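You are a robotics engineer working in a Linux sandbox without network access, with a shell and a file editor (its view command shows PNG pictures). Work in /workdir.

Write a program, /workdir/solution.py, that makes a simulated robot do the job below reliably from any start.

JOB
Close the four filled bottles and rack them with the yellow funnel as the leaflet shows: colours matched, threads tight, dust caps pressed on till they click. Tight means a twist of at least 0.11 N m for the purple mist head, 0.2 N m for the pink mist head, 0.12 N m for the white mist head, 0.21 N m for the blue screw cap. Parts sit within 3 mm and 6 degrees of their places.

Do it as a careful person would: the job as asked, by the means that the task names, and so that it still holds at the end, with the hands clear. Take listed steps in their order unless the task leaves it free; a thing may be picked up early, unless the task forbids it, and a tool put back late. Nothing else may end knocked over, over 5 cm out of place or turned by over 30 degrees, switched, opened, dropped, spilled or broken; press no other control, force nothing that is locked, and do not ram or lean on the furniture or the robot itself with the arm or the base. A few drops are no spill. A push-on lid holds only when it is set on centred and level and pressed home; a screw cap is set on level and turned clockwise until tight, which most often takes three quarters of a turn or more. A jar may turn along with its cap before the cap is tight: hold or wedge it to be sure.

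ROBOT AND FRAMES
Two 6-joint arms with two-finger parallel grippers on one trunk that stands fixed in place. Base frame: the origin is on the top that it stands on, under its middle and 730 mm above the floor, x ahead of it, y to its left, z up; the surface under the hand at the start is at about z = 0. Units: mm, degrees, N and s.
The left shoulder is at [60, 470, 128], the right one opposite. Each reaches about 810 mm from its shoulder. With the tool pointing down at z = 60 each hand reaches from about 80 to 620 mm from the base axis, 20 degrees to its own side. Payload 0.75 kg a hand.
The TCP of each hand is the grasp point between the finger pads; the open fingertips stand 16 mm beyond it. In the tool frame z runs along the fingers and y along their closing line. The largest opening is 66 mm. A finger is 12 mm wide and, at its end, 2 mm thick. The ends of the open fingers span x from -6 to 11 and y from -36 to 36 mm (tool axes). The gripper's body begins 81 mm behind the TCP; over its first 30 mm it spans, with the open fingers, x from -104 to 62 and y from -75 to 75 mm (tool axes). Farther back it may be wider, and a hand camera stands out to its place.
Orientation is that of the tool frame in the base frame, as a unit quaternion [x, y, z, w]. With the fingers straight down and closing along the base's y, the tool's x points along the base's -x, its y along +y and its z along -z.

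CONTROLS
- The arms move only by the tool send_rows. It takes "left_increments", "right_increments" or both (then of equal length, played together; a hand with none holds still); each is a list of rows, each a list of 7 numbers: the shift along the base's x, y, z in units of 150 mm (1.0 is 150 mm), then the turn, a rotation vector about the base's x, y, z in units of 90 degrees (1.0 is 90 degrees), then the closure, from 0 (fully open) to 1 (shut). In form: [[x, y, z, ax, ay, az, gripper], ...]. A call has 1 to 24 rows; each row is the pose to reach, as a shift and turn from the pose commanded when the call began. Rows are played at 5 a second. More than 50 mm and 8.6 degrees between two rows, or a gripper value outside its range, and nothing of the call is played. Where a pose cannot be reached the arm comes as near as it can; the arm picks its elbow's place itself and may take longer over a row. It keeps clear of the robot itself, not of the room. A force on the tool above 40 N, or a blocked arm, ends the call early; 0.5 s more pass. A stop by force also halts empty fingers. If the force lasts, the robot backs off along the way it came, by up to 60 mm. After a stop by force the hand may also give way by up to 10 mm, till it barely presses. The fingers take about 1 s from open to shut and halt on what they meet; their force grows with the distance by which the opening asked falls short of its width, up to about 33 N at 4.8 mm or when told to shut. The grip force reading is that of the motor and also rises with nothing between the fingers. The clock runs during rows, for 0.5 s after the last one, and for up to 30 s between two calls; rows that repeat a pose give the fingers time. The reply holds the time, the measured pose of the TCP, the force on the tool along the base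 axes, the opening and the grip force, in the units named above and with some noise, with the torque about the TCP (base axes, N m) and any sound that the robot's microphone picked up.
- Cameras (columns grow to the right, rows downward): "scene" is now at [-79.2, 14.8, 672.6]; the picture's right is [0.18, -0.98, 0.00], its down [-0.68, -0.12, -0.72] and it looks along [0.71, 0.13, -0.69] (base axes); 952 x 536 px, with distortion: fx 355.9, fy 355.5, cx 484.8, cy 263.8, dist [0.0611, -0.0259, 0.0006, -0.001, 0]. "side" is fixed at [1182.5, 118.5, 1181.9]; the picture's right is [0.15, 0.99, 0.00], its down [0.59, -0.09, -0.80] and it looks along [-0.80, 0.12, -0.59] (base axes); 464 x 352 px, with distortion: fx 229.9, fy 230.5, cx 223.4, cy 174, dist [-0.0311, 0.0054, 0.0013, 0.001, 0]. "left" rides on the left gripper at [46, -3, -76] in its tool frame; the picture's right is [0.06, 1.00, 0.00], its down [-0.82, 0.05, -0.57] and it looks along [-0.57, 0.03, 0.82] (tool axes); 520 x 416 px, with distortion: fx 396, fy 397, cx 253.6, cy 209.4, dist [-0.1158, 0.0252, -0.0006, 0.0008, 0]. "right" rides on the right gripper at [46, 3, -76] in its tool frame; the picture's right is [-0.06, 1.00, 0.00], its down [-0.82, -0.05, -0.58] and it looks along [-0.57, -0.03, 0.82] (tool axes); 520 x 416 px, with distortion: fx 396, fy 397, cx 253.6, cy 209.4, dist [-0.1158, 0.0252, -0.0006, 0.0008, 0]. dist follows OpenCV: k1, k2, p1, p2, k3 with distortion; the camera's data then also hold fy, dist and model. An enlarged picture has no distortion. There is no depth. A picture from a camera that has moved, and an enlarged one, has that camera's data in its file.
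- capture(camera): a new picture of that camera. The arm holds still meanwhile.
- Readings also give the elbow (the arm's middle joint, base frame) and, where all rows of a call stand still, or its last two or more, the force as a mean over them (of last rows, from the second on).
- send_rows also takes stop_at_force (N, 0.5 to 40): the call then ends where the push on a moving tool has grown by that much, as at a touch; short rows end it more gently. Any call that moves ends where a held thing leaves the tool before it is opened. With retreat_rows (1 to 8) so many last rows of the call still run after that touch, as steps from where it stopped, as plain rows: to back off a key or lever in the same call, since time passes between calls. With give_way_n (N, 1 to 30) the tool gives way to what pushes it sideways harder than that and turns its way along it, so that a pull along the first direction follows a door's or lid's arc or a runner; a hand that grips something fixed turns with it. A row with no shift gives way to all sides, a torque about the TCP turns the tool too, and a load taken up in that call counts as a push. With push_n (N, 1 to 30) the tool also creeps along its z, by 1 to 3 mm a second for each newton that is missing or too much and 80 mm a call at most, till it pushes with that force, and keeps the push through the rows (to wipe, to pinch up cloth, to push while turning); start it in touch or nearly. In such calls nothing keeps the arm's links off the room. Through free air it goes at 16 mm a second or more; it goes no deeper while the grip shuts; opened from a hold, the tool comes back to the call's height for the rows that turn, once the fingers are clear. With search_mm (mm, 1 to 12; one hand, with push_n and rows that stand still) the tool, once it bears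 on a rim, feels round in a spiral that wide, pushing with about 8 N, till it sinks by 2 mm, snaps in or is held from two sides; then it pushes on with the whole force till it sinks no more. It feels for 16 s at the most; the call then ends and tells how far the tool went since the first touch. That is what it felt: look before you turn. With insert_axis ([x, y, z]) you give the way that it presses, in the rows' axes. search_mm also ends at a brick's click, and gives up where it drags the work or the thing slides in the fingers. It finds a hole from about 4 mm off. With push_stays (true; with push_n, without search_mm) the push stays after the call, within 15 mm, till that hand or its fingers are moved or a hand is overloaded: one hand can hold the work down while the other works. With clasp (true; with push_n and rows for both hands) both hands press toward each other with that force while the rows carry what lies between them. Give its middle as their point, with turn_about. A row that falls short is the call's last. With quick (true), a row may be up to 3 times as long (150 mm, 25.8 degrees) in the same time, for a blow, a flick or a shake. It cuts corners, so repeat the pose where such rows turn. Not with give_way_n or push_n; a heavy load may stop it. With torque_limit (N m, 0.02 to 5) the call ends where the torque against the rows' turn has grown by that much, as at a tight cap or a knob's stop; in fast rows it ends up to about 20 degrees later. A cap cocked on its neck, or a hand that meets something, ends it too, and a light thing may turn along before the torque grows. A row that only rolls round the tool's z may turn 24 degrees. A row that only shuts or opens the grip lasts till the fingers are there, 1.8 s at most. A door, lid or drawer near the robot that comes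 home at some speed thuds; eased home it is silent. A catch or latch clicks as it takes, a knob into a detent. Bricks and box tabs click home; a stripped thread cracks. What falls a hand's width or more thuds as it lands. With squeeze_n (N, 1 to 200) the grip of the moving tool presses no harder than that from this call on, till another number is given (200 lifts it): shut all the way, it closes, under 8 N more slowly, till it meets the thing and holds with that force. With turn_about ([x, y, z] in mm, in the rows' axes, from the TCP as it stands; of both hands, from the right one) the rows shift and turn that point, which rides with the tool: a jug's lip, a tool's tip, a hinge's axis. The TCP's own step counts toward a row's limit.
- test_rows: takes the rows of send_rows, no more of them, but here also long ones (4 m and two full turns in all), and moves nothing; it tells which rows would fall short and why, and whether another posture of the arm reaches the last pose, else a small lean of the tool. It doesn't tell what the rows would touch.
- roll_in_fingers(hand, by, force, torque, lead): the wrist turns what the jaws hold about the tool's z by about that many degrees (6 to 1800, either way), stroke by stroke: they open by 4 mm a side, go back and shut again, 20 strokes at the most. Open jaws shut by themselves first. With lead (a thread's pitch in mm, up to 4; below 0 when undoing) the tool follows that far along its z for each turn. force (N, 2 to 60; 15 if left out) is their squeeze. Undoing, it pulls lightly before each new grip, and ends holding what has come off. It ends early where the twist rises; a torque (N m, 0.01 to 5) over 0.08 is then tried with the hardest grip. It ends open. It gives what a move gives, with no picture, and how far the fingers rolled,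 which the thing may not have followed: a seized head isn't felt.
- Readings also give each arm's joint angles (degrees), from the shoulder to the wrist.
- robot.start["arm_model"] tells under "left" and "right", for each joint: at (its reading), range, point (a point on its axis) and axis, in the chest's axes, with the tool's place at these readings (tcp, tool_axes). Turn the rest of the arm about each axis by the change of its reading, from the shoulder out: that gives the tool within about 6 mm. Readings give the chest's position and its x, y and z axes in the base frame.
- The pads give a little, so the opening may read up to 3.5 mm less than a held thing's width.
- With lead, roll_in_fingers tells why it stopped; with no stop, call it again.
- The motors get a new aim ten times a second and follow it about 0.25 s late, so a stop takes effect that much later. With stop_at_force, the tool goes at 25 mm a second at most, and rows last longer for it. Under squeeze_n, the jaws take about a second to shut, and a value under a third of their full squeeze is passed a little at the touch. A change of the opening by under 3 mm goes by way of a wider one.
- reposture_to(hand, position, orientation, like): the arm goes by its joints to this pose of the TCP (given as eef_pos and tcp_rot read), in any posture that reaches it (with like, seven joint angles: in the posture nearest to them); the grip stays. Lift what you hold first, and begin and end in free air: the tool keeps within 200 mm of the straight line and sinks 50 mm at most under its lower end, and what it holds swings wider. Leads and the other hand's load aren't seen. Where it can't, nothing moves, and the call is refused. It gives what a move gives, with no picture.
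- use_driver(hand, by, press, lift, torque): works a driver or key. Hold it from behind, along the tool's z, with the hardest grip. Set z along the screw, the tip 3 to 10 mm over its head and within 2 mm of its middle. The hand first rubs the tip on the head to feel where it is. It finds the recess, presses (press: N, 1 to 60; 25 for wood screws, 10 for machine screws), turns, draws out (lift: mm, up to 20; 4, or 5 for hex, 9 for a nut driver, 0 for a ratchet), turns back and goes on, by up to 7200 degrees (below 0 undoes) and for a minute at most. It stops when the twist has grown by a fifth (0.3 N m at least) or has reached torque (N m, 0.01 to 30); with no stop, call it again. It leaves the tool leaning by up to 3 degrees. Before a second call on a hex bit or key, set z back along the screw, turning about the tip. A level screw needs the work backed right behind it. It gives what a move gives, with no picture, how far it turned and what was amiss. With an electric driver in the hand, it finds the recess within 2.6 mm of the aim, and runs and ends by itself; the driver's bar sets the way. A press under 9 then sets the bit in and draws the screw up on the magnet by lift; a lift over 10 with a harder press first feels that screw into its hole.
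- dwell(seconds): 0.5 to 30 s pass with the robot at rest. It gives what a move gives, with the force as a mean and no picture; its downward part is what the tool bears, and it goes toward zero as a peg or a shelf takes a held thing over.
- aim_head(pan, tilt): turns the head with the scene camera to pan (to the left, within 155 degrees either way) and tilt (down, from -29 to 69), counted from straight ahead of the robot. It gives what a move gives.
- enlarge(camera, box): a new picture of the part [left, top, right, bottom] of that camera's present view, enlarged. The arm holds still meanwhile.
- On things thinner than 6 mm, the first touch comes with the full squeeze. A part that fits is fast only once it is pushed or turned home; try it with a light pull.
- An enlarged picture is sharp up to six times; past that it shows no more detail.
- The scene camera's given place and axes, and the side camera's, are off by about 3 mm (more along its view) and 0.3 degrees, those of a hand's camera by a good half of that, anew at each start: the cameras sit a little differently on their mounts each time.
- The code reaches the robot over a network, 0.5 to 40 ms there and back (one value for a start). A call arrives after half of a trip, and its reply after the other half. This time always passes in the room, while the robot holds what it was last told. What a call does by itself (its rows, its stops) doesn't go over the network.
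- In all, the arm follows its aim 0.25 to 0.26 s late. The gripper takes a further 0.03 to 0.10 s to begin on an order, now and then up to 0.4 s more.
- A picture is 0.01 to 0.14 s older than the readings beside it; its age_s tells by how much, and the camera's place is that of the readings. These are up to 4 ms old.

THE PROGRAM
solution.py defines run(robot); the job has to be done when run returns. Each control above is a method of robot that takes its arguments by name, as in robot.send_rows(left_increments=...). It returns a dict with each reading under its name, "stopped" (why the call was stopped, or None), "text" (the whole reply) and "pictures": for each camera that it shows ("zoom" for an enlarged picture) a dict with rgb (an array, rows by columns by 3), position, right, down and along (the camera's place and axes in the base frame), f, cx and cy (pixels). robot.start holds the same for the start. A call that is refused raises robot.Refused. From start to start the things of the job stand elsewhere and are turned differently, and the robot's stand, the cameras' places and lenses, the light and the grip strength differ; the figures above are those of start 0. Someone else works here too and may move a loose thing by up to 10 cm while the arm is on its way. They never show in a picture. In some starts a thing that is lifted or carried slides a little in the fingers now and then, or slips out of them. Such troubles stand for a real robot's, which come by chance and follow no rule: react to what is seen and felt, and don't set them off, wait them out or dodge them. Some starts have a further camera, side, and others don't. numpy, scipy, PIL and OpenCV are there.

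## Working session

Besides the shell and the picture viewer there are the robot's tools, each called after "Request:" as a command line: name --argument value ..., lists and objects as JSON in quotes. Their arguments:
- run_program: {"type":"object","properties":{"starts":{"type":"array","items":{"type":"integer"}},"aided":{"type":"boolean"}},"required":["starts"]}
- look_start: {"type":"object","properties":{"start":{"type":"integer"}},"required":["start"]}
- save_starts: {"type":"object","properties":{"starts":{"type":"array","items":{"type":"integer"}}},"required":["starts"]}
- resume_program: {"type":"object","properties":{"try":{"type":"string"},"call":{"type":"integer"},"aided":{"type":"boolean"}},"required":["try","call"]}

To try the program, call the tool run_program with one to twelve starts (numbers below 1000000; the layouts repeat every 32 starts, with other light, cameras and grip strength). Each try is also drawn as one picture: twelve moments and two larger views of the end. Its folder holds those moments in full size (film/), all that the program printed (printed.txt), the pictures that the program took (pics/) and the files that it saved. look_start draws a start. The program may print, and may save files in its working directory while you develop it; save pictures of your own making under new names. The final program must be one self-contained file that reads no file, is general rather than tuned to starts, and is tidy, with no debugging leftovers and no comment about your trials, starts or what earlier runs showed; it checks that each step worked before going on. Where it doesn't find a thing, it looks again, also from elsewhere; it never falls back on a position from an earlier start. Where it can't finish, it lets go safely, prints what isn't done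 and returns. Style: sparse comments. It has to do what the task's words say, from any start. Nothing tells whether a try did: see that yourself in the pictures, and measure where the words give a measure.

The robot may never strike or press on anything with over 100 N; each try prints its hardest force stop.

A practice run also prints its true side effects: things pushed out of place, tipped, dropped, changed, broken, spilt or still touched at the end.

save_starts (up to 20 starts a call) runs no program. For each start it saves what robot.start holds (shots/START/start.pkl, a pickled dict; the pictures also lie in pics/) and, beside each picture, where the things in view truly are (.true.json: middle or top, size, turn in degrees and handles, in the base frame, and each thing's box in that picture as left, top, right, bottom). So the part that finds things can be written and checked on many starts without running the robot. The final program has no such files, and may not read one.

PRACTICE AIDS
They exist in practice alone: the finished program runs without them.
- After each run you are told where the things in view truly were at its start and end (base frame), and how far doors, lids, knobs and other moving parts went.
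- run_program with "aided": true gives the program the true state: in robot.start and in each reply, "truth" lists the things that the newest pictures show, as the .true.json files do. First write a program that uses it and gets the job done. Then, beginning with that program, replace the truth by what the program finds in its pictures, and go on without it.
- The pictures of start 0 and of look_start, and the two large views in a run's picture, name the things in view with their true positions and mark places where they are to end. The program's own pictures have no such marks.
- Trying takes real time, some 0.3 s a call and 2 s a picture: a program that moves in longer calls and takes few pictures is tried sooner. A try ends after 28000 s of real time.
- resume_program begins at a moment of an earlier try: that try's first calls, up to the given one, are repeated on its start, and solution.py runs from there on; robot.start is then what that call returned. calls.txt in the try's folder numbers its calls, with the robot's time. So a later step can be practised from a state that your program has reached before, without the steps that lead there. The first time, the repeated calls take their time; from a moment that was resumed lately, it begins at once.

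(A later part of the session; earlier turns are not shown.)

```bash
cd /workdir && cat src/25_parts.py src/30_bot.py
```

```text
# ---------------------------------------------------------------- the parts and the room they take

def frame(axis):
    return swing(UP, axis + vec(1e-9, 0, 0))


PLAIN, OWN, LIQUID = range(3)


class Shape:
    """A solid of revolution, described by cylinders that enclose it (radius, from, to), its walls
    (from, to, both radii, paint) and its rims (height, radius, rounding, which end, paint).
    A throat (height, radius) is an inner rim that shows through the open top."""

    def __init__(self, stack, walls=(), rims=(), opaque=False, tilts=(0,), middle=None, throat=None):
        self.stack, self.opaque, self.tilts = stack, opaque, tilts
        self.radius, _, self.height = np.max(stack, 0)
        self.middle = middle or self.height / 2
        around = about(2, np.arange(12) * np.pi / 6)[:, :, 0]
        self.skin = np.concatenate([around * r + UP * z for r, z0, z1 in stack
                                    for z in np.linspace(z0, z1, int((z1 - z0) / 18) + 2)])
        step = 1.5 + self.radius / 10
        marks, slopes, discs = [], [], []
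        for z0, z1, r0, r1, paint in walls:
            count = int(np.hypot(z1 - z0, r1 - r0) / step) + 1
            slopes.append(unit(vec(z1 - z0, r0 - r1)))
            discs += list(np.linspace((r0, z0), (r1, z1), 3))
            marks += [(r0 + (r1 - r0) * k, z0 + (z1 - z0) * k, 0, side, *slopes[-1], 0, paint)
                      for side in (-1, 1) for k in (np.arange(count) + 0.5) / count]
        for z, r, rounding, end, paint in rims:
            slope = slopes[np.argmin([abs(wall[int(end > 0)] - z) for wall in walls])]
            marks += [(r - rounding, z - end * rounding, rounding, a, *slope, end, paint)
                      for a in np.linspace(0, 2 * np.pi, int(6.3 * r / step), False)]
        outer = len(marks)
        if throat:
            marks += [(*throat[::-1], 0, a, 1, 0, 1, PLAIN) for a in np.linspace(0, 2 * np.pi, 24, False)]
        self.marks, self.discs, self.inner = vec(*marks), vec(*discs).T, np.arange(len(marks)) >= outer

    def contour(self, p, axis, eye, which=slice(None)):
        """Points of the edges seen from the eye, their outward directions, their weights and their paints."""
        r, z, rounding, angle, out, up, end, paint = self.marks[which].T
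        height = np.sum((eye - p) * axis, -1)[..., None]
        toward = eye - p - axis * height + 1e-6
        far, rim = norm(toward)[..., None], end != 0
        grazing = (r - up * (height - z) / out) / far
        angle = np.where(rim, angle, angle * np.arccos(grazing.clip(-1, 1)))
        cos, sin = np.cos(angle), np.sin(angle)
        radial = np.stack([cos, sin, 0 * cos], -1)
        X = radial * r[:, None] + UP * z[:, None]
        sight = np.stack([far, 0 * far, height], -1) - X
        normal = radial * out[:, None] + UP * up[:, None]
        along = np.where(rim[:, None], radial[..., [1, 0, 2]] * (-1, 1, 0), UP * out[:, None] - radial * up[:, None])
        across = np.cross(along, unit(sight))
        wall_seen, end_seen = np.sum(normal * sight, -1) > 0, end * sight[..., 2] > 0
        crease = rim & wall_seen & end_seen
        shown = np.where(rounding > 5, wall_seen != end_seen, wall_seen | end_seen & (self.opaque | (z > self.height - 1)))
        weight = norm(across) * np.where(rim, shown, np.abs(grazing) < 1)
        outward = normal * ~(crease & (not self.opaque))[..., None] + UP * end[:, None]
        across = unit(across) * np.sign(np.sum(across * outward, -1))[..., None]
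        X = X + np.where(crease[..., None], unit(outward), across) * rounding[:, None]
        paint = np.broadcast_to(paint, weight.shape)
        if self.opaque:
            t = (self.discs[1] - z[:, None]) / (sight[..., 2:] + 1e-9)
            x, y = ((X + across * 0.8)[..., k, None] + sight[..., k, None] * t for k in (0, 1))
            covered = x * x + y * y < self.discs[0] ** 2
            behind = covered & (t > 0) & (np.abs(self.discs[1] - z[:, None]) > 2)
            weight = weight * np.where(self.inner[which], behind[..., -1], ~behind.any(-1))
            paint = paint * ~(crease | covered.any(-1))
        axes = np.stack([unit(toward), np.cross(axis, unit(toward)), axis + 0 * toward], -2)
        return p[..., None, :] + X @ axes, across @ axes, weight, paint.astype(int)


def bottle(radius, band, shoulder, rounding, collar, neck, height, hem=OWN):
    wide = radius + 0.2
    walls = [(2, band[0], radius, radius, LIQUID), (*band, wide, wide, OWN),
             (band[1], shoulder, radius, radius, PLAIN), (collar + 2, height, neck, neck, PLAIN)]
    rims = [(0, radius, radius / 7, -1, LIQUID), (band[0], wide, 0, -1, hem), (band[1], wide, 0, 1, hem),
            (shoulder + rounding, radius, rounding, 1, PLAIN), (height, neck, 0, 1, PLAIN)]
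    return Shape([(radius, 0, collar - 3), (neck + 1, collar - 3, height)], walls, rims, False, (0, 35, 90), height / 3)


def cap(radius, foot, height, stack=(), tilts=(0, 25, 90)):
    return Shape([*stack, (radius, foot, height)], [(foot, height, radius, radius, OWN)],
                 [(foot, radius, 0, -1, OWN), (height, radius, 0.7, 1, OWN)], True, tilts, (foot + height) / 2)


def mist_head(foot, stem, tilts):
    walls = [(foot + z0, foot + z1, r, r, OWN) for z0, z1, r in ((0, 13.9, 10.5), (14, 19.8, 8.4), (20, 32.7, 6))]
    rims = [(foot, 10.5, 0, -1, OWN)] + [(z, r, 0.8, 1, OWN) for _, z, r, _, _ in walls]
    return Shape([(stem, 0, foot), (10.5, foot, foot + 14), (8.4, foot + 14, foot + 33)], walls, rims, True, tilts, foot + 14)


SLIM = bottle(16, (45.3, 62.7), 69, 8, 78.5, 8.8, 92)
STOUT = bottle(19.1, (45.8, 63.3), 70, 9, 80.5, 8.8, 94)
REFILL = bottle(26.8, (38, 84), 104, 21, 126, 10.8, 140, PLAIN)
FUNNEL = Shape([(5.9, 0, 26), (15, 26, 40), (26, 40, 60)],
               [(0, 24, 5.1, 5.9, OWN), (24, 55.3, 5.9, 25.6, OWN), (55.3, 60, 25.6, 25.6, OWN)],
               [(55.3, 25.6, 0, -1, OWN), (60, 25.6, 0, 1, OWN)], True, (0, 68, 180), 50, (24, 4.2))
HEAD = mist_head(72, 1.5, (85,))
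DUST_CAP = cap(9.5, 0, 22)
SCREW_CAP = cap(12.8, 0, 15)
SPARE_SPRAYER = mist_head(81, 19, (0,))
SUPPLY_BOTTLE = cap(13, 143, 163, [(32, 0, 143)], (0,))
PLAIN_SHAPES = FUNNEL, HEAD, DUST_CAP, SCREW_CAP
COLOURS = "purple", "pink", "white"
WANTED = [("refill bottle", REFILL), ("purple-banded bottle", SLIM), ("pink-banded bottle", SLIM),
          ("white-banded bottle", STOUT), ("yellow funnel", FUNNEL), ("blue screw cap", SCREW_CAP),
          *[(colour + " mist head", HEAD) for colour in COLOURS], *[(colour + " dust cap", DUST_CAP) for colour in COLOURS]]
BYSTANDERS = [("green-capped supply", SUPPLY_BOTTLE),
              *[(colour + " spare sprayer", SPARE_SPRAYER) for colour in COLOURS + ("green", "blue")]]


class Part:
    """A loose thing; p is the middle of its foot, and its axis points to its top."""

    def __init__(self, name, shape, p=None, axis=UP):
        self.name, self.shape, self.p, self.axis = name, shape, p, axis
        self.colour = name.split()[0].split("-")[0].replace("refill", "label")
        self.merit, self.ends_known = 0.0, False
        self.turned, self.fast = 0.0, False

    def moved(self, p, axis):
        return Part(self.name, self.shape, p, axis)

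    def at(self, height):
        return self.p + self.axis * height

    def middle(self):
        return self.at(self.shape.middle)

    def distance(self, X):
        X = X - self.p
        along = X @ self.axis
        out = np.sqrt(np.maximum(np.sum(X * X, -1) - along ** 2, 0))
        gaps = [(out - r, np.maximum(z0 - along, along - z1)) for r, z0, z1 in self.shape.stack]
        return np.min([np.hypot(np.maximum(a, 0), np.maximum(b, 0)) + np.minimum(np.maximum(a, b), 0)
                       for a, b in gaps], 0)

    def hides(self, X, eye, margin=0.0):
        R = frame(self.axis)
        x, y, z = np.moveaxis((X - self.p) @ R, -1, 0)
        dx, dy, dz = np.moveaxis((eye - X) @ R + 1e-9, -1, 0)
        nearest = -(x * dx + y * dy) / (dx * dx + dy * dy)
        hidden = np.zeros(x.shape, bool)
        for r, z0, z1 in self.shape.stack:
            a, b = ((z0 - margin - z) / dz).clip(0, 1), ((z1 + margin - z) / dz).clip(0, 1)
            t = np.clip(nearest, np.minimum(a, b), np.maximum(a, b))
            hidden |= (a != b) & (np.hypot(x + dx * t, y + dy * t) < r + margin)
        return hidden

    def bounds(self):
        ends = np.array([self.p, self.at(self.shape.height)])
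        return ends.min(0) - self.shape.radius, ends.max(0) + self.shape.radius


def post(x, y, radius, height):
    return Part("post", Shape([(radius, 0, height)]), vec(x, y, 0))


# Cross-sections of a finger along the tool's z: from x, to x, thickness.
FINGER = vec((16, -6, 6, 2.5), (0, -11, 10, 7), (-20, -18, 14, 14), (-45, -27, 20, 24), (-62, -27, 20, 27),
             (-80, -18, 18, 30))
# Balls that cover the gripper's body and cameras: x, y, z, radius.
PALM = vec(*[(x, y, -89, 13) for x in (-13, 10) for y in np.linspace(-63, 63, 9)], (-83, 0, -114, 30),
           (-48, 0, -125, 22), (48, 0, -82, 16), (0, 0, -125, 36), (0, 0, -160, 36), (0, 0, -200, 38))
TIP_POINTS = 36


def finger_points(gap):
    out = []
    for z in 16, 8, -1, -10, -20, -32, -45, -62, -78:
        x0, x1, thick = (np.interp(-z, -FINGER[:, 0], FINGER[:, k]) for k in (1, 2, 3))
        out += [(x, side * (gap / 2 + y), z) for x in (x0, (x0 + x1) / 2, x1) for y in (0, thick) for side in (-1, 1)]
    return vec(*out)


def arm_balls(arm, q, gap):
    """Centres and radii of balls that cover an arm, fingers first."""
    own = np.vstack([finger_points(gap), PALM[:, :3]])
    p, R = arm.true(q)
    wrist = p - R[..., 2] * arm.hand
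    elbow = arm.chain(q + arm.errors[:6])[2]
    k = np.linspace(0.14, 1, 7)[:, None]
    links = [wrist[..., None, :] + (elbow - wrist)[..., None, :] * k,
             elbow[..., None, :] + (arm.shoulder - elbow)[..., None, :] * k[:4]]
    radii = np.r_[np.zeros(len(own) - len(PALM)), PALM[:, 3], 34, 32, 32, 32, 36, 42, 46, [42] * 4]
    return np.concatenate([p[..., None, :] + own @ flip(R)] + links, -2), radii


def arm_room(X):
    """How clear the balls of an arm are of its own forearm and of the table's ends."""
    camera = (norm(X[..., -17, None, :] - X[..., -11:-7, :]).min(-1) - 52) * 3
    return np.minimum(camera, 640 - np.abs(X[..., 1]).max(-1))


class Balls:
    def __init__(self, centres, radii):
        self.centres, self.radii = centres, radii
        self.tree = cKDTree(centres)

    def bounds(self):
        return self.centres.min(0) - 45, self.centres.max(0) + 45

    def distance(self, X):
        gaps, nearest = self.tree.query(X, 6, distance_upper_bound=140)
        return (gaps - np.r_[self.radii, 0][nearest]).min(-1)


def clearance(X, radii, obstacles, most=30.0, table=True):
    """Least distance, up to 'most', from each set of balls to the obstacles and the table."""
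    flat = X.reshape(-1, 3)
    radii = np.broadcast_to(radii, X.shape[:-1]).reshape(-1)
    gap = np.minimum(flat[:, 2] - radii, most) if table else np.full(len(flat), most)
    x, y, z = np.ascontiguousarray(flat.T)
    reach = radii + most
    for obstacle in obstacles:
        lo, hi = obstacle.bounds()
        near = np.flatnonzero((z - reach < hi[2]) & (y - reach < hi[1]) & (y + reach > lo[1]))
        near = near[(x[near] - reach[near] < hi[0]) & (x[near] + reach[near] > lo[0])]
        if len(near):
            gap[near] = np.minimum(gap[near], obstacle.distance(flat[near]) - radii[near])
    return gap.reshape(X.shape[:-1]).min(-1)


# ---------------------------------------------------------------- moving

LEVERS = vec(450, 450, 330, 200, 200, 70)


def line(p0, R0, p1, R1, step=8.0):
    w = turn_of(R1 @ R0.T)
    k = np.linspace(0, 1, int(max(norm(p1 - p0) / step, norm(w) / rad(step / 3))) + 2)[1:, None]
    return p0 + (p1 - p0) * k, turn(w * k) @ R0


def joint_line(a, b, step=15.0):
    return a + (b - a) * np.linspace(0, 1, int(norm((b - a) * LEVERS) / step) + 2)[1:, None]


class Mover:
    """The robot's controls in terms of true poses, and paths that keep clear of what is known."""

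    def __init__(self, robot):
        self.robot = robot
        self.reply = robot.start
        self.left, self.right = self.arms = [Arm(name, robot.start) for name in ("left", "right")]
        self.rack, self.board, self.leaflet = make_rack(), make_board(), make_leaflet()
        self.fixtures = [self.rack, self.board]
        self.furniture = [post(0, 0, 55, 700)] + [post(*arm.shoulder[:2], r, h) for arm in self.arms
                                                  for r, h in ((110, 45), (62, 150))]
        self.wanted = [Part(name, shape) for name, shape in WANTED]
        self.parts = {part.name: part for part in self.wanted + [Part(name, shape) for name, shape in BYSTANDERS]}
        self.done = set()
        self.scene, self.casts = None, {}
        self.heard = ""
        self.random = np.random.default_rng(0)

    def call(self, control, **arguments):
        try:
            reply = getattr(self.robot, control)(**arguments)
        except self.robot.Refused as refusal:
            raise Trouble("%s was refused: %s" % (control, refusal))
        self.reply = {**self.reply, **reply}
        for arm in self.arms:
            arm.read(self.reply)
            if arm.held:
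                self.carry_along(arm)
        self.heard += reply["text"]
        return reply

    def carry_along(self, arm):
        p, R = arm.pose()
        arm.held.p, arm.held.axis = p + R @ arm.grip[0], R @ arm.grip[1]

    def other(self, arm):
        return self.left if arm is self.right else self.right

    def send(self, arm, commands, **options):
        """Plays joint commands as rows; gives the reason for a stop, if any."""
        for part in np.array_split(np.array(commands), -(-len(commands) // 24)):
            p0, R0 = arm.chain(arm.command)[:2]
            p, R = arm.chain(part)[:2]
            w = turn_of(R @ R0.T)
            for k in range(1, len(w)):
                other_way = w[k] - 2 * np.pi * unit(w[k])
                if norm(other_way - w[k - 1]) < norm(w[k] - w[k - 1]):
                    w[k] = other_way
            rows = np.c_[(p - p0) / 150, w / (np.pi / 2), np.full(len(p), arm.closure)]
            stopped = self.call("send_rows", **{arm.name + "_increments": rows.tolist()}, **options)["stopped"]
            arm.command = part[-1]
            if stopped:
                arm.sense_command()
            if arm.held and (arm.gap < 4 or "left the tool" in str(stopped)):
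                part, arm.held = arm.held, None
                raise Lost("the %s has slipped out of the fingers" % part.name)
            if stopped:
                return stopped
        return None

    def follow(self, arm, path, speed=200.0, rest=True, free=True, **options):
        """Moves along joint readings, leading each joint by its friction; at rest the lead is taken back."""
        path = np.vstack([arm.q, path])
        stick, droop = arm.give(path)
        lead, run = [np.clip((arm.command + droop[0] - arm.q) / stick[0], -0.99, 0.99)], np.zeros(6)
        for change in np.diff(path, axis=0):
            run = np.where(run * change < 0, change, run + change)
            lead.append(np.where(np.abs(run) * LEVERS > 0.3, np.sign(run), lead[-1]))
        commands = path + lead * stick - droop
        commands[0] = arm.command
        p, R = arm.chain(commands)[:2]
        cost = np.maximum(norm(np.diff(p, axis=0)) / min(speed / 5, 45),
                          norm(turn_of(R[1:] @ flip(R[:-1]))) / rad(min(2 + speed / 25, 8)))
        along = np.r_[0, np.cumsum(cost + 1e-6)]
        count = int(np.ceil(along[-1]))
        marks = np.linspace(0, 1, count + 1)[1:] if count < 3 else np.arange(0.5, count + 1).clip(0, count) / count
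        rows = list(np.array([np.interp(marks * along[-1], along, c) for c in commands.T]).T)
        if rest:
            rows += [rows[-1], rows[-1] - lead[-1] * stick[-1]]
        stopped = self.send(arm, rows, **options)
        if free and not stopped and (not rest or abs(arm.force[2]) < 5):
            moved = np.abs(lead[-1]) == 1
            short = (path[-1] - arm.q) * lead[-1]
            if rest and np.abs(path - path[0]).max() < rad(8):
                turned = moved & (lead[-1] * arm.heading < 0)
                arm.stickiness = np.clip(arm.stickiness + turned * (0.15 * short / stick[-1]).clip(-0.1, 0.1), 0.6, 1.6)
            arm.command = arm.command - moved * short * lead[-1]
            arm.heading = np.where(moved, lead[-1], arm.heading)
        return stopped

    def straight(self, arm, p, R, speed=120.0, **options):
        path, room = arm.joints_for(*line(*arm.pose(), p, R))
        if room[-1] < 0 or np.abs(np.diff(np.vstack([arm.q, path]), axis=0)).max() > rad(25):
            raise Trouble("the %s hand cannot move straight there" % arm.name)
        return self.follow(arm, path, speed, **options)

    def glide(self, arm, p, R, speed=120.0, **options):
        """A straight move that should meet nothing."""
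        stopped = self.straight(arm, p, R, speed, **options)
        if stopped:
            raise Trouble("the %s hand was stopped: %s" % (arm.name, stopped))

    def settle(self, arm, p, R, within=0.8, tries=4, beyond=np.zeros(3)):
        """Corrects the pose with the fewest joints, till the tool's point 'beyond' is within the tolerance."""
        for _ in range(tries):
            now_p, now_R = arm.pose()
            miss = np.r_[p - now_p + (R - now_R) @ beyond, turn_of(R @ now_R.T) * 50]
            if norm(miss[:3]) < within and norm(miss[3:]) < 1:
                break
            near_p, near_R = arm.true(arm.q + np.diag(1 / LEVERS))
            J = np.c_[near_p - now_p + (near_R - now_R) @ beyond, turn_of(near_R @ now_R.T) * 50].T
            used = vec(*itertools.product((0, 1), repeat=6))[1:]
            steps = apply(np.linalg.pinv(J * used[:, None], 1e-3), miss)
            cost = norm(steps @ J.T - miss) ** 2 + used @ vec(0.15, 0.3, 0.2, 0.1, 0.1, 0.02) + 0.01 * norm(steps) ** 2
            self.follow(arm, [arm.q + steps[cost.argmin()] / LEVERS])

    def bear(self, arm, push, q=None, rows=2):
        """Has the tool push with this force (none: relax) where it is, or at the readings q."""
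        arm.sense_command()
        q = arm.q if q is None else q
        aim = q - arm.give(q)[1] + arm.strain(q, push)
        ramp = arm.command + (aim - arm.command) * np.linspace(0, 1, rows + 1)[1:, None]
        return self.send(arm, list(ramp) + [aim])

    def roll(self, arm, to, step=22.0, sink=0.0, **options):
        """Turns the last joint to an angle (degrees) while the tool sinks along its axis."""
        p, R = arm.chain(arm.q)[:2]
        change = arm.solve(p + R[:, 2] * sink, R)[0] - arm.q
        change[5] = rad(to) - arm.command[5]
        k = np.linspace(0, 1, int(abs(change[5]) / rad(step)) + 2)[1:, None]
        return self.send(arm, arm.command + change * k, **options)

    def fingers(self, arm, gap, **options):
        arm.closure = float(np.clip(1 - gap / 66, 0, 1))
        self.send(arm, [arm.command], **options)

    def placed(self):
        return [part for part in self.parts.values() if part.p is not None]

    def obstacles(self, arm, skip=()):
        other = self.other(arm)
        known = self.fixtures + [self.leaflet] + self.furniture + self.placed()
        return [k for k in known if k not in skip and k is not arm.held] + [Balls(*arm_balls(other, other.q, other.gap))]

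    def hand_room(self, arm, q, gap, obstacles):
        X, radii = arm_balls(arm, q, gap)
        return np.minimum(clearance(X, radii, obstacles), arm_room(X))

    def load_room(self, arm, q, obstacles):
        p, R = arm.true(q)
        skin = arm.held.shape.skin @ frame(arm.grip[1]).T + arm.grip[0]
        return clearance(p[..., None, :] + skin @ flip(R), 0, obstacles)

    def route(self, arm, goal):
        """A clear way through joint space, on which a held bottle stays upright."""
        obstacles = self.obstacles(arm)
        gap = max(arm.gap, 66 * (1 - arm.closure))
        ends = np.array([arm.q, goal])
        end_p, end_R = arm.true(ends)

        def room(q):
            free = self.hand_room(arm, q, gap, obstacles)
            if arm.held is None:
                return free
            tilt, allowed = (angle_between(apply(R, arm.grip[1]), UP) for R in (arm.true(q)[1], end_R))
            spills = (not arm.held.shape.opaque) & (tilt > max(15, allowed.max() + 2))
            return np.where(spills, -9, np.minimum(free, self.load_room(arm, q, obstacles)))

        end_room = room(ends)
        for want, count in (20, 120), (12, 400), (6, 800):
            nodes = self.waypoints(arm, ends, count)
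            nodes = np.vstack([ends, nodes[room(nodes) > want][:20 + count // 6]])
            spans = (nodes - nodes[:, None]) * LEVERS
            cost = norm(spans) + 80
            clear = np.eye(len(nodes), dtype=bool)
            for _ in range(count // 3):
                length, after = dijkstra(cost, indices=1, return_predecessors=True)
                if length[0] > 1e5:
                    break
                way = [0]
                while way[-1] != 1:
                    way.append(after[way[-1]])
                for a, b in zip(way, way[1:]):
                    if not clear[a, b]:
                        q = joint_line(nodes[a], nodes[b], want + 4)
                        needed = end_room - 1 + 0.12 * norm(arm.true(q)[0][:, None] - end_p)
                        spare = room(q) - np.minimum(needed.min(1), want)
                        clear[a, b] = spare.min() >= 0
                        if not clear[a, b]:
                            to_bad = ((q[spare.argmin()] - nodes) * LEVERS)[:, None]
                            k = (np.sum(to_bad * spans, -1) / (norm(spans) ** 2 + 1e-9)).clip(0, 1)
                            cost[(norm(to_bad - spans * k[..., None]) < min(1 - 2 * spare.min(), 50)) & ~clear] = 1e6
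                            break
                else:
                    return nodes[way]
        raise Trouble("no clear way for the %s hand" % arm.name)

    def waypoints(self, arm, ends, count):
        """Joints for poses above both ends, and for random ones between them."""
        k = np.r_[np.arange(24)[:, None] % 2, self.random.uniform(-0.2, 1.2, (count, 1)).clip(0, 1)]
        p, R = arm.true(ends[0] + (ends[1] - ends[0]) * k)
        spread = self.random.uniform(0.1, 1, k.shape) * (np.arange(len(k)) >= 24)[:, None]
        p = p + self.random.normal((0, 0, 90), (90, 90, 60), p.shape) * spread
        lifts = np.tile(np.repeat([35, 70, 105, 140, 190, 250], 2), 2)[:, None]
        p[:24] += lifts * (UP + unit((arm.shoulder - p[:24]) * (1, 1, 0)) * np.repeat([0, 0.4], 12)[:, None])
        if arm.held is not None and not arm.held.shape.opaque:
            R[24:] = swing(apply(R[24:], arm.grip[1]), UP) @ R[24:]
        q, room = arm.joints_for(p, turn(self.random.normal(0, (0.15, 0.15, 0.5), p.shape) * spread) @ R)
        return q[room > 0]

    def travel(self, arm, goal, rest=True):
        way = self.route(arm, goal)
        for k in range(1, len(way)):
            stopped = self.follow(arm, joint_line(arm.q, way[k]), 220, rest and k == len(way) - 1)
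            if stopped:
                raise Trouble("the %s hand was stopped on its way: %s" % (arm.name, stopped))

    def parking(self, arm):
        return arm.shoulder + vec(220, np.sign(arm.shoulder[1]) * 30, 200)

    def fold(self, arm):
        """Parks by the joints, which also works from a posture with the elbow stretched."""
        p = self.parking(arm)
        like = np.insert(np.degrees(arm.solve(p, DOWN)[0]), 2, 0)
        self.call("reposture_to", hand=arm.name, position=p.tolist(), orientation=[0, 1, 0, 0], like=like.tolist())
        arm.sense_command()

    def park(self, arm):
        p = self.parking(arm)
        if norm(arm.pose()[0] - p) > 40:
            self.travel(arm, arm.joints_for(p, DOWN)[0], rest=False)
```

```bash
cd /workdir && cat src/40_look.py
```

```text
# ---------------------------------------------------------------- looking

BALL = unit(list(itertools.product((-1, -0.5, 0.5, 1), repeat=3)))


def block_fingers(view, arm):
    p, R = arm.pose()
    corners = vec((8, -1.5, 18), (-8, -1.5, 18), (8, 5, 18), (14, -1.5, -25), (-16, -1.5, -25), (14, 22, -25),
                  (16, -1.5, -55), (-25, -1.5, -55), (16, 30, -55)) + (0, arm.gap / 2, 0)
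    along = np.linspace(0, 1, 6)[:, None, None, None]
    for side in -1, 1:
        view.block(p + ((corners[:, None] * along + corners * (1 - along)) * (1, side, 1)) @ R.T)


def block_arm(view, arm):
    centres, radii = arm_balls(arm, arm.q, arm.gap)
    fingers = centres[radii == 0]
    groups = [fingers[side::2, None] + BALL * 3 for side in (0, 1)]
    groups += [centres[k] + BALL * (radii[k] * 1.15 + 5) for k in np.flatnonzero(radii)]
    for points in groups:
        if ((points - view.p) @ view.R[:, 2]).min() > 20:
            view.block(points)


class Looker(Mover):
    def hidden(self, X, eye, skip=()):
        """Which points lie behind something known."""
        hidden = np.zeros(X.shape[:-1], bool)
        for fixture in self.fixtures + [self.leaflet]:
            hidden |= fixture.hides(X, eye, -1.5)
        for part in self.placed():
            if part not in skip:
                hidden |= part.hides(X, eye, 1.5)
        return hidden

    def balance(self, view, camera):
        """Gives the view its tones: brightness, redness and blueness, measured against the mat."""
        X = vec(*[self.board.point(x, y, 8) for x in range(-65, 66, 10) for y in range(-210, 211, 15)])
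        u = view.pixel(X)
        u = u[view.sees(u) & ~self.hidden(X, view.p)]
        tones = np.log(view.soft + 6) @ np.array([[1 / 3, 1, 0], [1 / 3, -1, -1], [1 / 3, 0, 1]], "f4")
        if len(u) > 150 or camera not in self.casts:
            self.casts[camera] = np.nanmedian(sample(tones, u), 0)
        view.tones = tones - self.casts[camera]

    def look(self, arm):
        """A picture by a hand's camera, placed by the landmarks that it shows."""
        picture = self.call("capture", camera=arm.name)["pictures"][arm.name]
        arm.note_mount(picture)
        view = View(picture)
        view.p, view.R = view.expected = arm.camera(arm.q)
        block_fingers(view, arm)
        block_arm(view, self.other(arm))
        edges = np.concatenate([f.edges for f in self.fixtures])
        edges = edges[~self.hidden(edges[:, 0], view.p)]
        doubt = arm.camera_doubt() * 2 + np.diag([1.0] * 3 + [rad(0.25) ** 2] * 3)
        unsure = np.sqrt(np.diag(doubt)[3:].max()) * view.f[0] > 8
        fits = []
        for R in likely_turns(view, edges) if unsure else [view.R]:
            view.p, view.R = view.expected[0], R
            fits.append(locate_camera(view, edges, doubt, (12, 9, 6, 4, 3, 2)) + (view.p, view.R))
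        information, fitting, seen, share, p, R = max(fits, key=lambda fit: fit[1] * (fit[3] + 0.3))
        view.fit = fitting, seen, share, False  # DEV
        if (fitting > 30 and share > 0.15) if unsure else fitting > max(15, seen / 2):
            view.fit = fitting, seen, share, True  # DEV
            arm.learn(p, R, information)
        view.p, view.R = arm.camera(arm.q)
        self.balance(view, arm.name)
        return view

    def zoom(self, arm, view, centre, width):
        """An enlarged picture of about this width (mm) round a point of a view that was just taken."""
        half = np.clip(view.scale(centre) * width / 2, view.size[0] / 12, view.size[0] / 2 - 1)
        half = half * view.size / view.size[0]
        middle = np.clip(view.pixel(centre), half, view.size - half)
        box = [int(v) for v in np.r_[middle - half, middle + half]]
        camera = arm.name if arm else "scene"
        zoomed = View(self.call("enlarge", camera=camera, box=box)["pictures"]["zoom"])
        zoomed.p, zoomed.R = view.p, view.R
        for other in self.arms:
            (block_fingers if other is arm else block_arm)(zoomed, other)
        self.balance(zoomed, camera)
        return zoomed

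    def vantage(self, arm, target, distance, way=UP):
        """Brings a hand's camera to where it sees the target from about this direction."""
        ways = unit(unit(way) + self.random.normal(0, 0.25, (16, 1, 3)) * np.linspace(0, 1.5, 16)[:, None, None])
        R = frame(ways) @ about(2, rad(np.arange(0, 360, 15))) @ DOWN @ frame(unit(arm.mount_R @ (0, -0.2, 1))).T
        eyes = target + ways * distance
        q, room = arm.joints_for(eyes - R @ arm.mount_p, R)
        cost = norm((q - arm.q) * LEVERS) + 20 * angle_between(ways, way) + 4 * angle_between(R[..., 2], -UP)
        hidden = vec(*[any(f.hides(target + UP * 9, eye) for f in self.fixtures) for eye in eyes[:, 0]])
        usable = room > rad(3)
        q, cost = q[usable], (cost + 2000 * hidden[:, None])[usable]
        clear = self.hand_room(arm, q, 66, self.obstacles(arm)) > 25
        if not clear.any():
            raise Trouble("the %s hand cannot look there" % arm.name)
        self.travel(arm, q[clear][cost[clear].argmin()])

    def overview(self, centre, width):
        return self.zoom(None, self.scene, centre, width)

    def scene_view(self):
        view = View(self.call("capture", camera="scene")["pictures"]["scene"])
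        if self.scene:
            view.p, view.R = self.scene.p, self.scene.R
        return view

    def find_fixtures(self):
        self.call("aim_head", pan=-15, tilt=55)
        self.call("dwell", seconds=0.5)
        scene = self.scene = self.scene_view()
        shares = [self.find_fixture(scene, fixture, range(100, 600, 8)) for fixture in self.fixtures]
        view = self.overview((self.rack.p + self.board.p) / 2 + (20, 0, 20), 800)
        fit_fixtures(view, self.fixtures, (10, 6, 3, 2, 2), 1)
        scene.p, scene.R = view.p, view.R
        scene.grey = cv2.morphologyEx(scene.grey, cv2.MORPH_CLOSE, np.ones((5, 5)))
        if min(*shares, self.find_fixture(scene, self.leaflet, range(300, 700, 8))) < 0.3:
            raise Trouble("the rack, the stand or the leaflet is not in view")

    def find_fixture(self, view, fixture, xs):
        fits = []
        for pose in search_fixture(view, fixture, xs, range(-450, 450, 8)):
            fixture.place(pose)
            fits.append((fit_fixtures(view, [fixture], (7, 7, 5, 3, 2), 0.01)[0], fixture.pose))
        share, pose = max(fits, key=lambda fit: fit[0])
        fixture.place(pose)
        return share
```

```bash
cd /workdir && cat src/45_find.py
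```

```text
# ---------------------------------------------------------------- finding the parts

Fit = collections.namedtuple("Fit", "part paint edges seen")
GRID = vec(*itertools.product(range(100, 620, 4), range(-620, 460, 4), [0]))
# Where a part's foot goes, how far above that it is free, the part that it sits on, and its axis there.
Seat = collections.namedtuple("Seat", "p rise host axis", defaults=(0, None, UP))
HANGING = {HEAD: 22, FUNNEL: 68}
SINK = {HEAD: 4.5, SCREW_CAP: 4.5, DUST_CAP: 6}
NECK = 7.5
SURE, LIKELY = 0.45, 0.2


def edge_places(view, part, u, du, paint, reach):
    """Where (mm outward) the picture has an edge near each point of a contour, and how clear it is."""
    pixels = np.median(norm(du))
    reach = max(reach, 1.5 / pixels)
    count = min(int(reach * pixels / 0.6), 20) + 3
    steps = np.arange(-count, count + 1) * reach / (count - 3)
    U = u[:, None] + du[:, None] * steps[:, None]
    aside = du[:, None, ::-1] * (1, -1) * max(0.7, 1.5 / pixels)
    rgb = sample(view.soft, np.array([U - aside, U, U + aside])).mean(0)
    level = np.nan_to_num(rgb, nan=255).mean((1, 2))[:, None] + 20
    slope = norm(rgb[:, 3:-1] - rgb[:, 1:-3]) / level
    alike = sample(view.paint(part.colour), U, 0)[np.arange(len(u)), :, paint]
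    favour = 0.3 + np.maximum(alike[:, :-4] - alike[:, 4:], 0)
    offset, height = peak(slope, steps[2:-2], reach * 0.8, 0.4, favour)
    return offset, ramp(height, 0.03, 0.1) * view.sees(u + du * offset[:, None])


def quality(fit):
    return fit.edges * (1 + fit.paint)


def looseness(shift, turn_by, R=np.eye(3)):
    """Information about a pose that is known to these millimetres and degrees along the axes R."""
    R = np.kron(np.eye(2), R)
    return R @ np.diag(np.r_[shift, rad(turn_by)] ** -2.0) @ R.T


def backed(X, eye, part, things):
    """Which points lie in line with a known thing of the part's colour."""
    far = X + (X - eye) * np.clip((X[..., 2:] - 9) / (eye[2] - X[..., 2:]), 0, 1)
    over = np.zeros(X.shape[:-1], bool)
    for thing in things:
        loose = isinstance(thing, Part)
        if loose and thing.colour == part.colour or part.colour == "white" and not (loose and thing.shape in PLAIN_SHAPES):
            over |= thing.hides(far, eye, 0.5)
    return over


def roundness(cap, view, end):
    """How much better the outline of a lying cap fits a rounded than a sharp rim at one end."""
    radius, height, size = cap.shape.radius, cap.shape.height * (end > 0), view.scale(cap.p)
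    slopes = np.gradient(cv2.GaussianBlur(view.soft, (0, 0), 0.7), axis=(0, 1))
    edges = np.sqrt(norm(np.concatenate(slopes, -1))).astype("f4")
    around = about(2, np.linspace(0, 2 * np.pi, 120))[:, :, 0] @ frame(cap.axis).T
    side = unit(np.cross(cap.axis, view.p - cap.p)) * (radius - 0.5)
    total = 0
    for rounding, sign in (1.5, 1), (0, -1):
        rings = [(rounding * (1 - np.cos(a)), rounding * (1 - np.sin(a))) for a in rad(range(0, 91, 15))] + [(0, 9)]
        u = view.pixel(np.concatenate([around * (radius - r) + cap.at(height - end * z) for r, z in rings]))
        drawn = cv2.polylines(np.zeros(edges.shape, "u1"), [cv2.convexHull((u * 16).astype("i4"))], True, 255, 1, cv2.LINE_AA, 4)
        drawn = cv2.GaussianBlur(drawn.astype("f4"), (0, 0), 0.8)
        for corner in view.pixel(cap.at(height - end * 0.5) + np.array([side, -side])).clip(0, view.size - 1):
            patches = [cv2.getRectSubPix(image, (int(size * width),) * 2, tuple(corner))
                       for image, width in ((edges, 4.8), (drawn, 3))]
            total += sign * cv2.matchTemplate(*patches, cv2.TM_CCOEFF_NORMED).max()
    return total


def hollowness(cap, view, end):
    """How plainly an inner rim shows at one end of a cap."""
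    around = about(2, np.linspace(0, 2 * np.pi, 40))[:, :, 0] @ frame(cap.axis).T * cap.shape.radius
    rings = cap.at(cap.shape.height * (end > 0)) + around * np.linspace(0.55, 0.92, 7)[:, None, None]
    tones = sample(view.tones, view.pixel(rings), 0)
    return np.median(norm(tones[2:] - tones[:-2]).max(0))


class Finder(Looker):
    def seat(self, part):
        """Where the leaflet has the part; None if what it goes on is not ready."""
        if part.shape in SINK:
            name, height, rise = {DUST_CAP: (part.colour + " mist head", 92, 13), SCREW_CAP: ("refill bottle", -NECK, NECK),
                                  HEAD: (part.colour + "-banded bottle", -72 - NECK, 72 + NECK)}[part.shape]
            host = self.parts[name]
            return Seat(host.at(height % host.shape.height), rise, host) if host in self.done else None
        floor = 10 if part.shape is FUNNEL else 8
        return Seat(self.rack.point(4, RACK_HOLES[part.colour][0], floor), 32 - floor)

    def home(self, part):
        """Where the part's foot is when it has been made fast."""
        return self.seat(part).p - UP * SINK.get(part.shape, 0)

    def align(self):
        """The parts that are done are where the rack has them."""
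        for part in self.wanted:
            if part in self.done:
                part.p, part.axis = self.home(part), UP

    def stand_holes(self, part):
        height = HANGING.get(part.shape)
        return [Seat(self.board.point(40, y, height), 94 - height) for y in STAND_HOLES if height]

    def berths(self, part):
        """The seats in which a part is sunk in something else."""
        seat = self.seat(part) if part.name in dict(WANTED) else None
        sinks = {0, SINK.get(part.shape, 0)} if seat else ()
        return self.stand_holes(part) + [seat._replace(p=seat.p - UP * sink, rise=seat.rise + sink) for sink in sinks]

    def berth(self, part):
        near = [seat for seat in self.berths(part) if norm(seat.p - part.p) < 8 and part.axis[2] > 0.97]
        return min(near, key=lambda seat: norm(seat.p - part.p), default=None)

    def neighbours(self, part):
        return self.fixtures + [self.leaflet] + [other for other in self.placed() if other.name != part.name]

    def sights(self, part, views, spread=0.0):
        """The views that show some of a part, each with the known things in line with it."""
        centre, size = part.at(part.shape.height / 2), part.shape.height / 2 + part.shape.radius + spread
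        probes = part.middle() + BALL[::3] * part.shape.radius
        return [(view, [thing for thing in self.neighbours(part) if thing.hides(2 * centre - view.p, view.p, size)])
                for view in views if view.sees(view.pixel(probes)).any()]

    def outline_in(self, sight, part, p, axis, which=slice(None)):
        view, things = sight
        X, across, weight, paint = part.shape.contour(p, axis, view.p, which)
        u = view.pixel(X)
        weight = weight * view.sees(u)
        live = weight > 0
        for thing in things:
            weight[live] *= ~thing.hides(X[live], view.p, 1.0 if isinstance(thing, Part) else -1.0)
        return X, across, u, view.pixel(X + across) - u, weight, paint

    def paint_score(self, part, p, axis, sights, reach, most=200):
        """How well the part's colours end at its contour, for many poses at once; and how much of it is seen."""
        which = np.flatnonzero(part.shape.marks[:, 7])
        which = which[::-(-len(which) // most)]
        paints = np.unique(part.shape.marks[which, 7])
        got = seen = np.zeros(p.shape[:-1] + paints.shape)
        for view, things in sights:
            X, _, u, du, weight, paint = self.outline_in((view, things), part, p, axis, which)
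            both = np.array([u - du * (reach + 1.7 * (paint == LIQUID)[..., None]), u + du * reach])
            inside, outside = np.take_along_axis(sample(view.paint(part.colour), both, 0), paint[None, ..., None], -1)[..., 0]
            if part.colour == "white":
                outside = outside * ramp(np.abs(np.subtract(*sample(view.tones, both, 0)[..., 0])), 0.4, 0.1)
            contrast = np.where(backed(X, view.p, part, things) & (paint == OWN), inside * 0.3, inside - outside * 0.8)
            weight = weight[..., None] * (paint[..., None] == paints) / len(which) * 2
            got, seen = got + (weight * contrast[..., None]).sum(-2), seen + weight.sum(-2)
        score = np.maximum(got / (seen + 0.2 / len(paints)), 0.02).prod(-1) ** (1 / len(paints))
        return score * (1 if part.shape.opaque else 1.3), seen.sum(-1)

    def refine(self, part, sights, prior, pivot, reaches=(3, 2, 1.2, 0.8)):
        """Fits a part's contour to the edges in the pictures; the prior is about its point at height 'pivot'."""
        centre, axis, moved = part.at(pivot), part.axis, np.zeros(6)
        share = 0.0
        for reach in reaches:
            rows = []
            for sight in sights:
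                X, across, u, du, weight, paint = self.outline_in(sight, part, centre - axis * pivot, axis)
                k = weight > 0.25
                if k.sum() > 5:
                    offset, clear = edge_places(sight[0], part, u[k], du[k], paint[k], reach)
                    noise = np.hypot(0.35, 0.7 / norm(du[k]))
                    rows.append(np.c_[offset, noise, weight[k], clear, across[k], np.cross(X[k] - centre, across[k])])
            if not rows:
                break
            rows = np.concatenate(rows)
            offset, noise, weight, clear = rows[:, :4].T
            step, _, miss = robust_step(rows[:, 4:], offset, np.maximum(reach / 2, noise), prior, -moved,
                                        noise * 2 / np.sqrt(weight * clear + 1e-9))
            centre, axis, moved = centre + step[:3], turn(step[3:]) @ axis, moved + step
            share = np.sum(weight * clear * (np.abs(miss) < noise)) / weight.sum()
        part = part.moved(centre - axis * pivot, axis)
        paint, seen = self.paint_score(part, part.p, part.axis, sights, 1.8)
        return Fit(part, float(paint), share, float(seen))

    def floor(self, shape, X):
        on_mat = (np.abs(self.board.own(X)[..., :2]) < (75, 220)).all(-1)
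        on_rack = (np.abs(self.rack.own(X)[..., :2]) < (36, 161)).all(-1) & (shape in PLAIN_SHAPES)
        return 8.0 * on_mat + 32.0 * on_rack

    def resting(self, shape, middle, axis):
        """The feet of parts that rest with their middles over these points."""
        p = middle - axis * shape.middle
        skin = p[..., None, :] + shape.skin @ flip(frame(axis))
        return p - UP * (skin[..., 2] - self.floor(shape, skin)).min(-1)[..., None]

    def refit(self, part, sights, reaches=(3, 2, 1.2, 0.8)):
        """Refines the pose of a part that stands, lies or leans."""
        tilt = angle_between(part.axis, UP)
        prior = (looseness((6, 6, 0.5), (0.15, 0.15, 1)) if tilt < 3 or tilt > 177 else
                 looseness((6, 6, 1), (2, 2, 20)) if abs(tilt - 90) < 3 else looseness((6, 6, 2), (10, 10, 20)))
        return self.refine(part, sights, prior, part.shape.middle, reaches)

    def relocate(self, part, view):
        """The best fit for a part within some millimetres of where it is thought to be."""
        sights = self.sights(part, [view], 10)
        shifts = [vec(x, y, 0) for x in range(-8, 9, 4) for y in range(-8, 9, 4) if x * x + y * y < 90]
        fits = [self.refit(part.moved(part.p + shift, part.axis), sights) for shift in shifts]
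        return max(fits, key=lambda fit: quality(fit) - 0.01 * norm(fit.part.middle() - part.middle()))

    def pose_near(self, part, spot, views):
        """The best pose in which a part may rest near a spot."""
        shape, fits = part.shape, []
        sights = self.sights(part.moved(spot - UP * shape.middle, UP), views, 15)
        for tilt in shape.tilts:
            free = 0 < tilt < 180
            count = 150 if free else 50
            poses = np.c_[self.random.normal(spot[:2], 1 + shape.radius / 4, (count, 2)),
                          np.full(count, rad(tilt)), self.random.uniform(-np.pi, np.pi, count)]
            for reach, least in (4, 0.12), (3, 0.2), (2, 0.25), (1.5, 0.25):
                axis = (about(2, poses[:, 3]) @ about(1, poses[:, 2]))[..., 2]
                p = self.resting(shape, poses[:, :3] * (1, 1, 0), axis)
                score = self.paint_score(part, p, axis, sights, reach, 50)[0]
                best = np.argsort(-score)[:6]
                if score[best[0]] < least:
                    break
                jitter = vec(0.6, 0.6, 0.02 * (free and tilt != 90), 0.06) * reach
                poses = np.r_[poses[best], self.random.normal(poses[best], jitter, (count // 12, 6, 4)).reshape(-1, 4)]
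            else:
                fits.append(self.refit(part.moved(p[best[0]], axis[best[0]]), sights))
                if tilt == 0 and fits[0].paint > 0.6 and fits[0].edges > 0.75:
                    break
        return max(fits, key=self.merit, default=None)

    def merit(self, fit):
        part = fit.part
        skin = part.p + part.shape.skin @ frame(part.axis).T
        inside = 0 if self.berth(part) else min(thing.distance(skin).min() for thing in self.neighbours(part))
        upright = angle_between(part.axis, UP) < 3
        return fit.paint * fit.edges * ramp(inside, -5, -2.5) * (1 if upright else 0.9)

    def spots(self, part, views, cells, count, paint=OWN):
        """Places where blobs of the part's colour, or of its liquid, line up in the pictures."""
        shape = part.shape
        height = shape.middle if shape.opaque or paint == LIQUID else np.mean(shape.marks[shape.marks[:, 7] == OWN, 1])
        X = cells + UP * (self.floor(shape, cells) + (height if shape.tilts[0] == 0 else 10))[:, None]
        got, seen = np.zeros(len(X)), np.zeros(len(X))
        for view in views:
            maps = view.paint(part.colour)
            if part.colour == "white":
                maps = maps * ramp(view.tones[..., :1], -0.7, 0.5)
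            _, maps, liquid = cv2.split(cv2.resize(maps, None, fx=0.25, fy=0.25, interpolation=cv2.INTER_AREA))
            if paint == LIQUID:
                maps = np.maximum(liquid, maps * cv2.GaussianBlur(liquid, (0, 0), 3) * 2.5)
            u = view.pixel(X)
            k = np.flatnonzero(view.sees(u))
            k = k[~self.hidden(X[k], view.p)]
            k = k[~backed(X[k], view.p, part, self.neighbours(part) if paint == OWN else [])]
            if len(k):
                size = np.median(view.scale(X[k])) * shape.marks[:, 0].max() / 4
                blob = cv2.GaussianBlur(maps, (0, 0), size * 0.5) - cv2.GaussianBlur(maps, (0, 0), size * 1.6)
                got[k] += sample(blob, (u[k] - 1.5) / 4, 0)
                seen[k] += 1
        score = got / (seen + 0.7)
        score[score < 0.05] = -np.inf
        return X[best_apart(score, X, shape.marks[:, 0].max() + 8, count)]

    def taken(self, part):
        return any(norm(other.middle() - part.middle()) < 8 for other in self.placed())

    def candidates(self, part, views, cells):
        for seat in self.berths(part):
            seated = part.moved(seat.p, UP)
            if norm(cells[:, :2] - seat.p[:2]).min() < 10 and not self.taken(seated):
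                yield self.refit(seated, self.sights(seated, views))
        yield None
        for paint in [OWN] if part.shape.opaque else [LIQUID, OWN]:
            for spot in self.spots(part, views, cells, 6, paint):
                yield self.pose_near(part, spot, views)

    def search(self, parts, views, cells=GRID):
        """Gives the parts that show in the pictures their poses, the clearest first."""
        for enough in SURE, LIKELY:
            fits = []
            for part in (part for part in parts if part.p is None):
                best = 0
                for fit in self.candidates(part, views, cells):
                    if fit:
                        fits.append((self.merit(fit), part, fit.part))
                        best = max(best, fits[-1][0])
                    if best > SURE or best > LIKELY and part.shape is HEAD and not fit:
                        break
            for merit, part, found in sorted(fits, key=lambda fit: -fit[0]):
                if part.p is None and merit > LIKELY * 0.7 and not self.taken(found):
                    fit = self.refit(found, self.sights(found, views), (1.2, 0.8))
                    if self.merit(fit) > (LIKELY if self.berth(found) else enough):
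                        part.p, part.axis, part.merit = fit.part.p, fit.part.axis, self.merit(fit)

    def nearer_arm(self, X):
        return min(self.arms, key=lambda arm: norm(arm.shoulder - X) + 40 * (arm is self.left))

    def look_at(self, target, distance, way=UP, arm=None):
        arm = arm or self.nearer_arm(target)
        self.park(self.other(arm))
        self.vantage(arm, target, distance, way)
        return self.look(arm)

    def overviews(self):
        middle = (self.rack.p + self.board.p) / 2
        return [self.overview(middle + (50, y, 40), 800) for y in (-170, 260)]

    def looks_at(self, *arguments):
        """A list with the view, or an empty one where no hand gets there."""
        try:
            return [self.look_at(*arguments)]
        except Trouble:
            return []

    def round_of_looks(self, spread=0.0):
        for arm, x, y, way in ((self.right, -70, -60, (-0.15, -0.25, 1)), (self.right, -70, -240, (0.25, 0, 1)),
                               (self.right, 90, -110, (0.1, -0.6, 1)), (self.right, 100, -150, (0.05, 0, 1)),
                               (self.right, 100, 70, (0, -0.2, 1)), (self.left, -60, 160, (0, 0.3, 1)),
                               (self.left, 20, 280, (0.2, 0.1, 1)), (self.left, 90, 160, (-0.1, 0.1, 1))):
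            aside = self.random.normal(0, spread, 3) * (1, 1, 0)
            yield self.looks_at(self.board.point(x, y, 0), 360, way + aside, arm)

    def survey(self):
        for arm in self.arms:
            self.fold(arm)
        self.find_fixtures()
        views = sum(self.round_of_looks(), self.overviews())
        self.search(self.parts.values(), views)
        for part in self.wanted:
            if part.p is None or part.merit < 0.3 and not self.berth(part):
                self.find(part, views)

    def find(self, part, views=()):
        """Looks for a part, first where it was, then from the head, then from everywhere, and last from nearby."""
        views, last, part.ends_known = list(views), part.p, False

        def looks():
            if last is not None:
                yield self.looks_at(last * (1, 1, 0), 330)
            for spread in 0.3 * bool(last is None), 0.45:
                for arm in self.arms:
                    self.park(arm)
                yield self.overviews()
                yield from self.round_of_looks(spread)

        for new in looks():
            views += new
            part.p = None
            self.search([part], views)
            if part.p is not None and part.merit < SURE:
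                views += self.looks_at(part.middle(), 240, unit(self.nearer_arm(part.p).shoulder - part.p) * 0.3 + UP)
                part.p = None
                self.search([part], views)
            if part.p is not None:
                return
        raise Trouble("the %s was not found" % part.name)

    def follow_rack(self, view):
        rack, before = self.rack, self.rack.pose
        racked = [(part, rack.own(part.p)) for part in self.placed() if self.seated(part)]

        def fit():
            X = rack.edges[:, 0]
            shown = np.mean(view.sees(view.pixel(X)) & ~self.hidden(X, view.p))
            return fit_fixtures(view, [rack], (5, 3, 2, 2), 0.01, lambda X: self.hidden(X, view.p))[0], shown

        share, shown = fit()
        if shown > 0.35 and share < 0.3 * shown:
            self.find_fixture(self.scene_view(), rack, np.arange(-112, 113, 8) + before[0])
            share, shown = fit()
        if share < max(0.2, 0.4 * shown) or norm((rack.pose - before) * (1, 1, 150)) < 0.5:
            rack.place(before)
        for part, own in racked:
            part.p = rack.point(*own)

    def seated(self, part):
        """Whether the part is on the seat that the leaflet gives it."""
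        berth = self.berth(part)
        return bool(berth) and abs(self.rack.own(berth.p)[0]) < 20 and all(part is not arm.held for arm in self.arms)

    def glance(self):
        """Checks from the head whether the rack or a loose part has moved."""
        view = self.overview((self.rack.p + self.board.p) / 2 + (20, 0, 30), 800)
        self.follow_rack(view)
        for part in self.placed():
            if self.berth(part) or any(part is arm.held for arm in self.arms):
                continue
            fit = self.refit(part, self.sights(part, [view]), (2, 1))
            if fit.seen > 0.7 and fit.paint < 0.15:
                old = part.p, part.axis
                part.p = None
                self.search([part], [view], GRID[norm(GRID - old[0] * (1, 1, 0)) < 140])
                if part.p is None:
                    part.p, part.axis = old
                else:
                    part.ends_known = False

    def confirm(self, part, view):
        """Checks in a view that a part is where it is thought to be, and corrects that."""
        fit = self.relocate(part, view)
        if quality(fit) < 0.55:
            raise Lost("the %s is not where it should be" % part.name)
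        part.p, part.axis = fit.part.p, fit.part.axis

    def tell_ends(self, cap):
        """Looks at a cap from nearby, and turns its axis round if that points to the open end."""
        by_outline = cap.shape is DUST_CAP and abs(cap.axis[2]) < 0.6
        ways = {end: unit(cap.axis * end + UP * 1.1) for end in (1, -1)}
        end = max(ways, key=lambda end: cap.axis[2] * end - self.hidden(cap.middle() + cap.axis * end * 8,
                                                                         cap.middle() + ways[end] * 240, [cap]))
        view = self.look_at(cap.middle(), 240, unit(UP - cap.axis * cap.axis[2]) if by_outline else ways[end])
        self.confirm(cap, view)
        view = self.zoom(self.nearer_arm(cap.middle()), view, cap.middle(), 52)
        seen = self.refit(cap, self.sights(cap, [view]), (1.5, 1, 0.6, 0.4)).part
        self.dbg = (roundness(seen, view, 1), roundness(seen, view, -1), hollowness(seen, view, end), end)  # DEV
        if (roundness(seen, view, 1) < roundness(seen, view, -1) if by_outline else
                (hollowness(seen, view, end) > 0.15) == (end > 0)):
            cap.p, cap.axis = cap.at(cap.shape.height), -cap.axis
        cap.ends_known = True
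```

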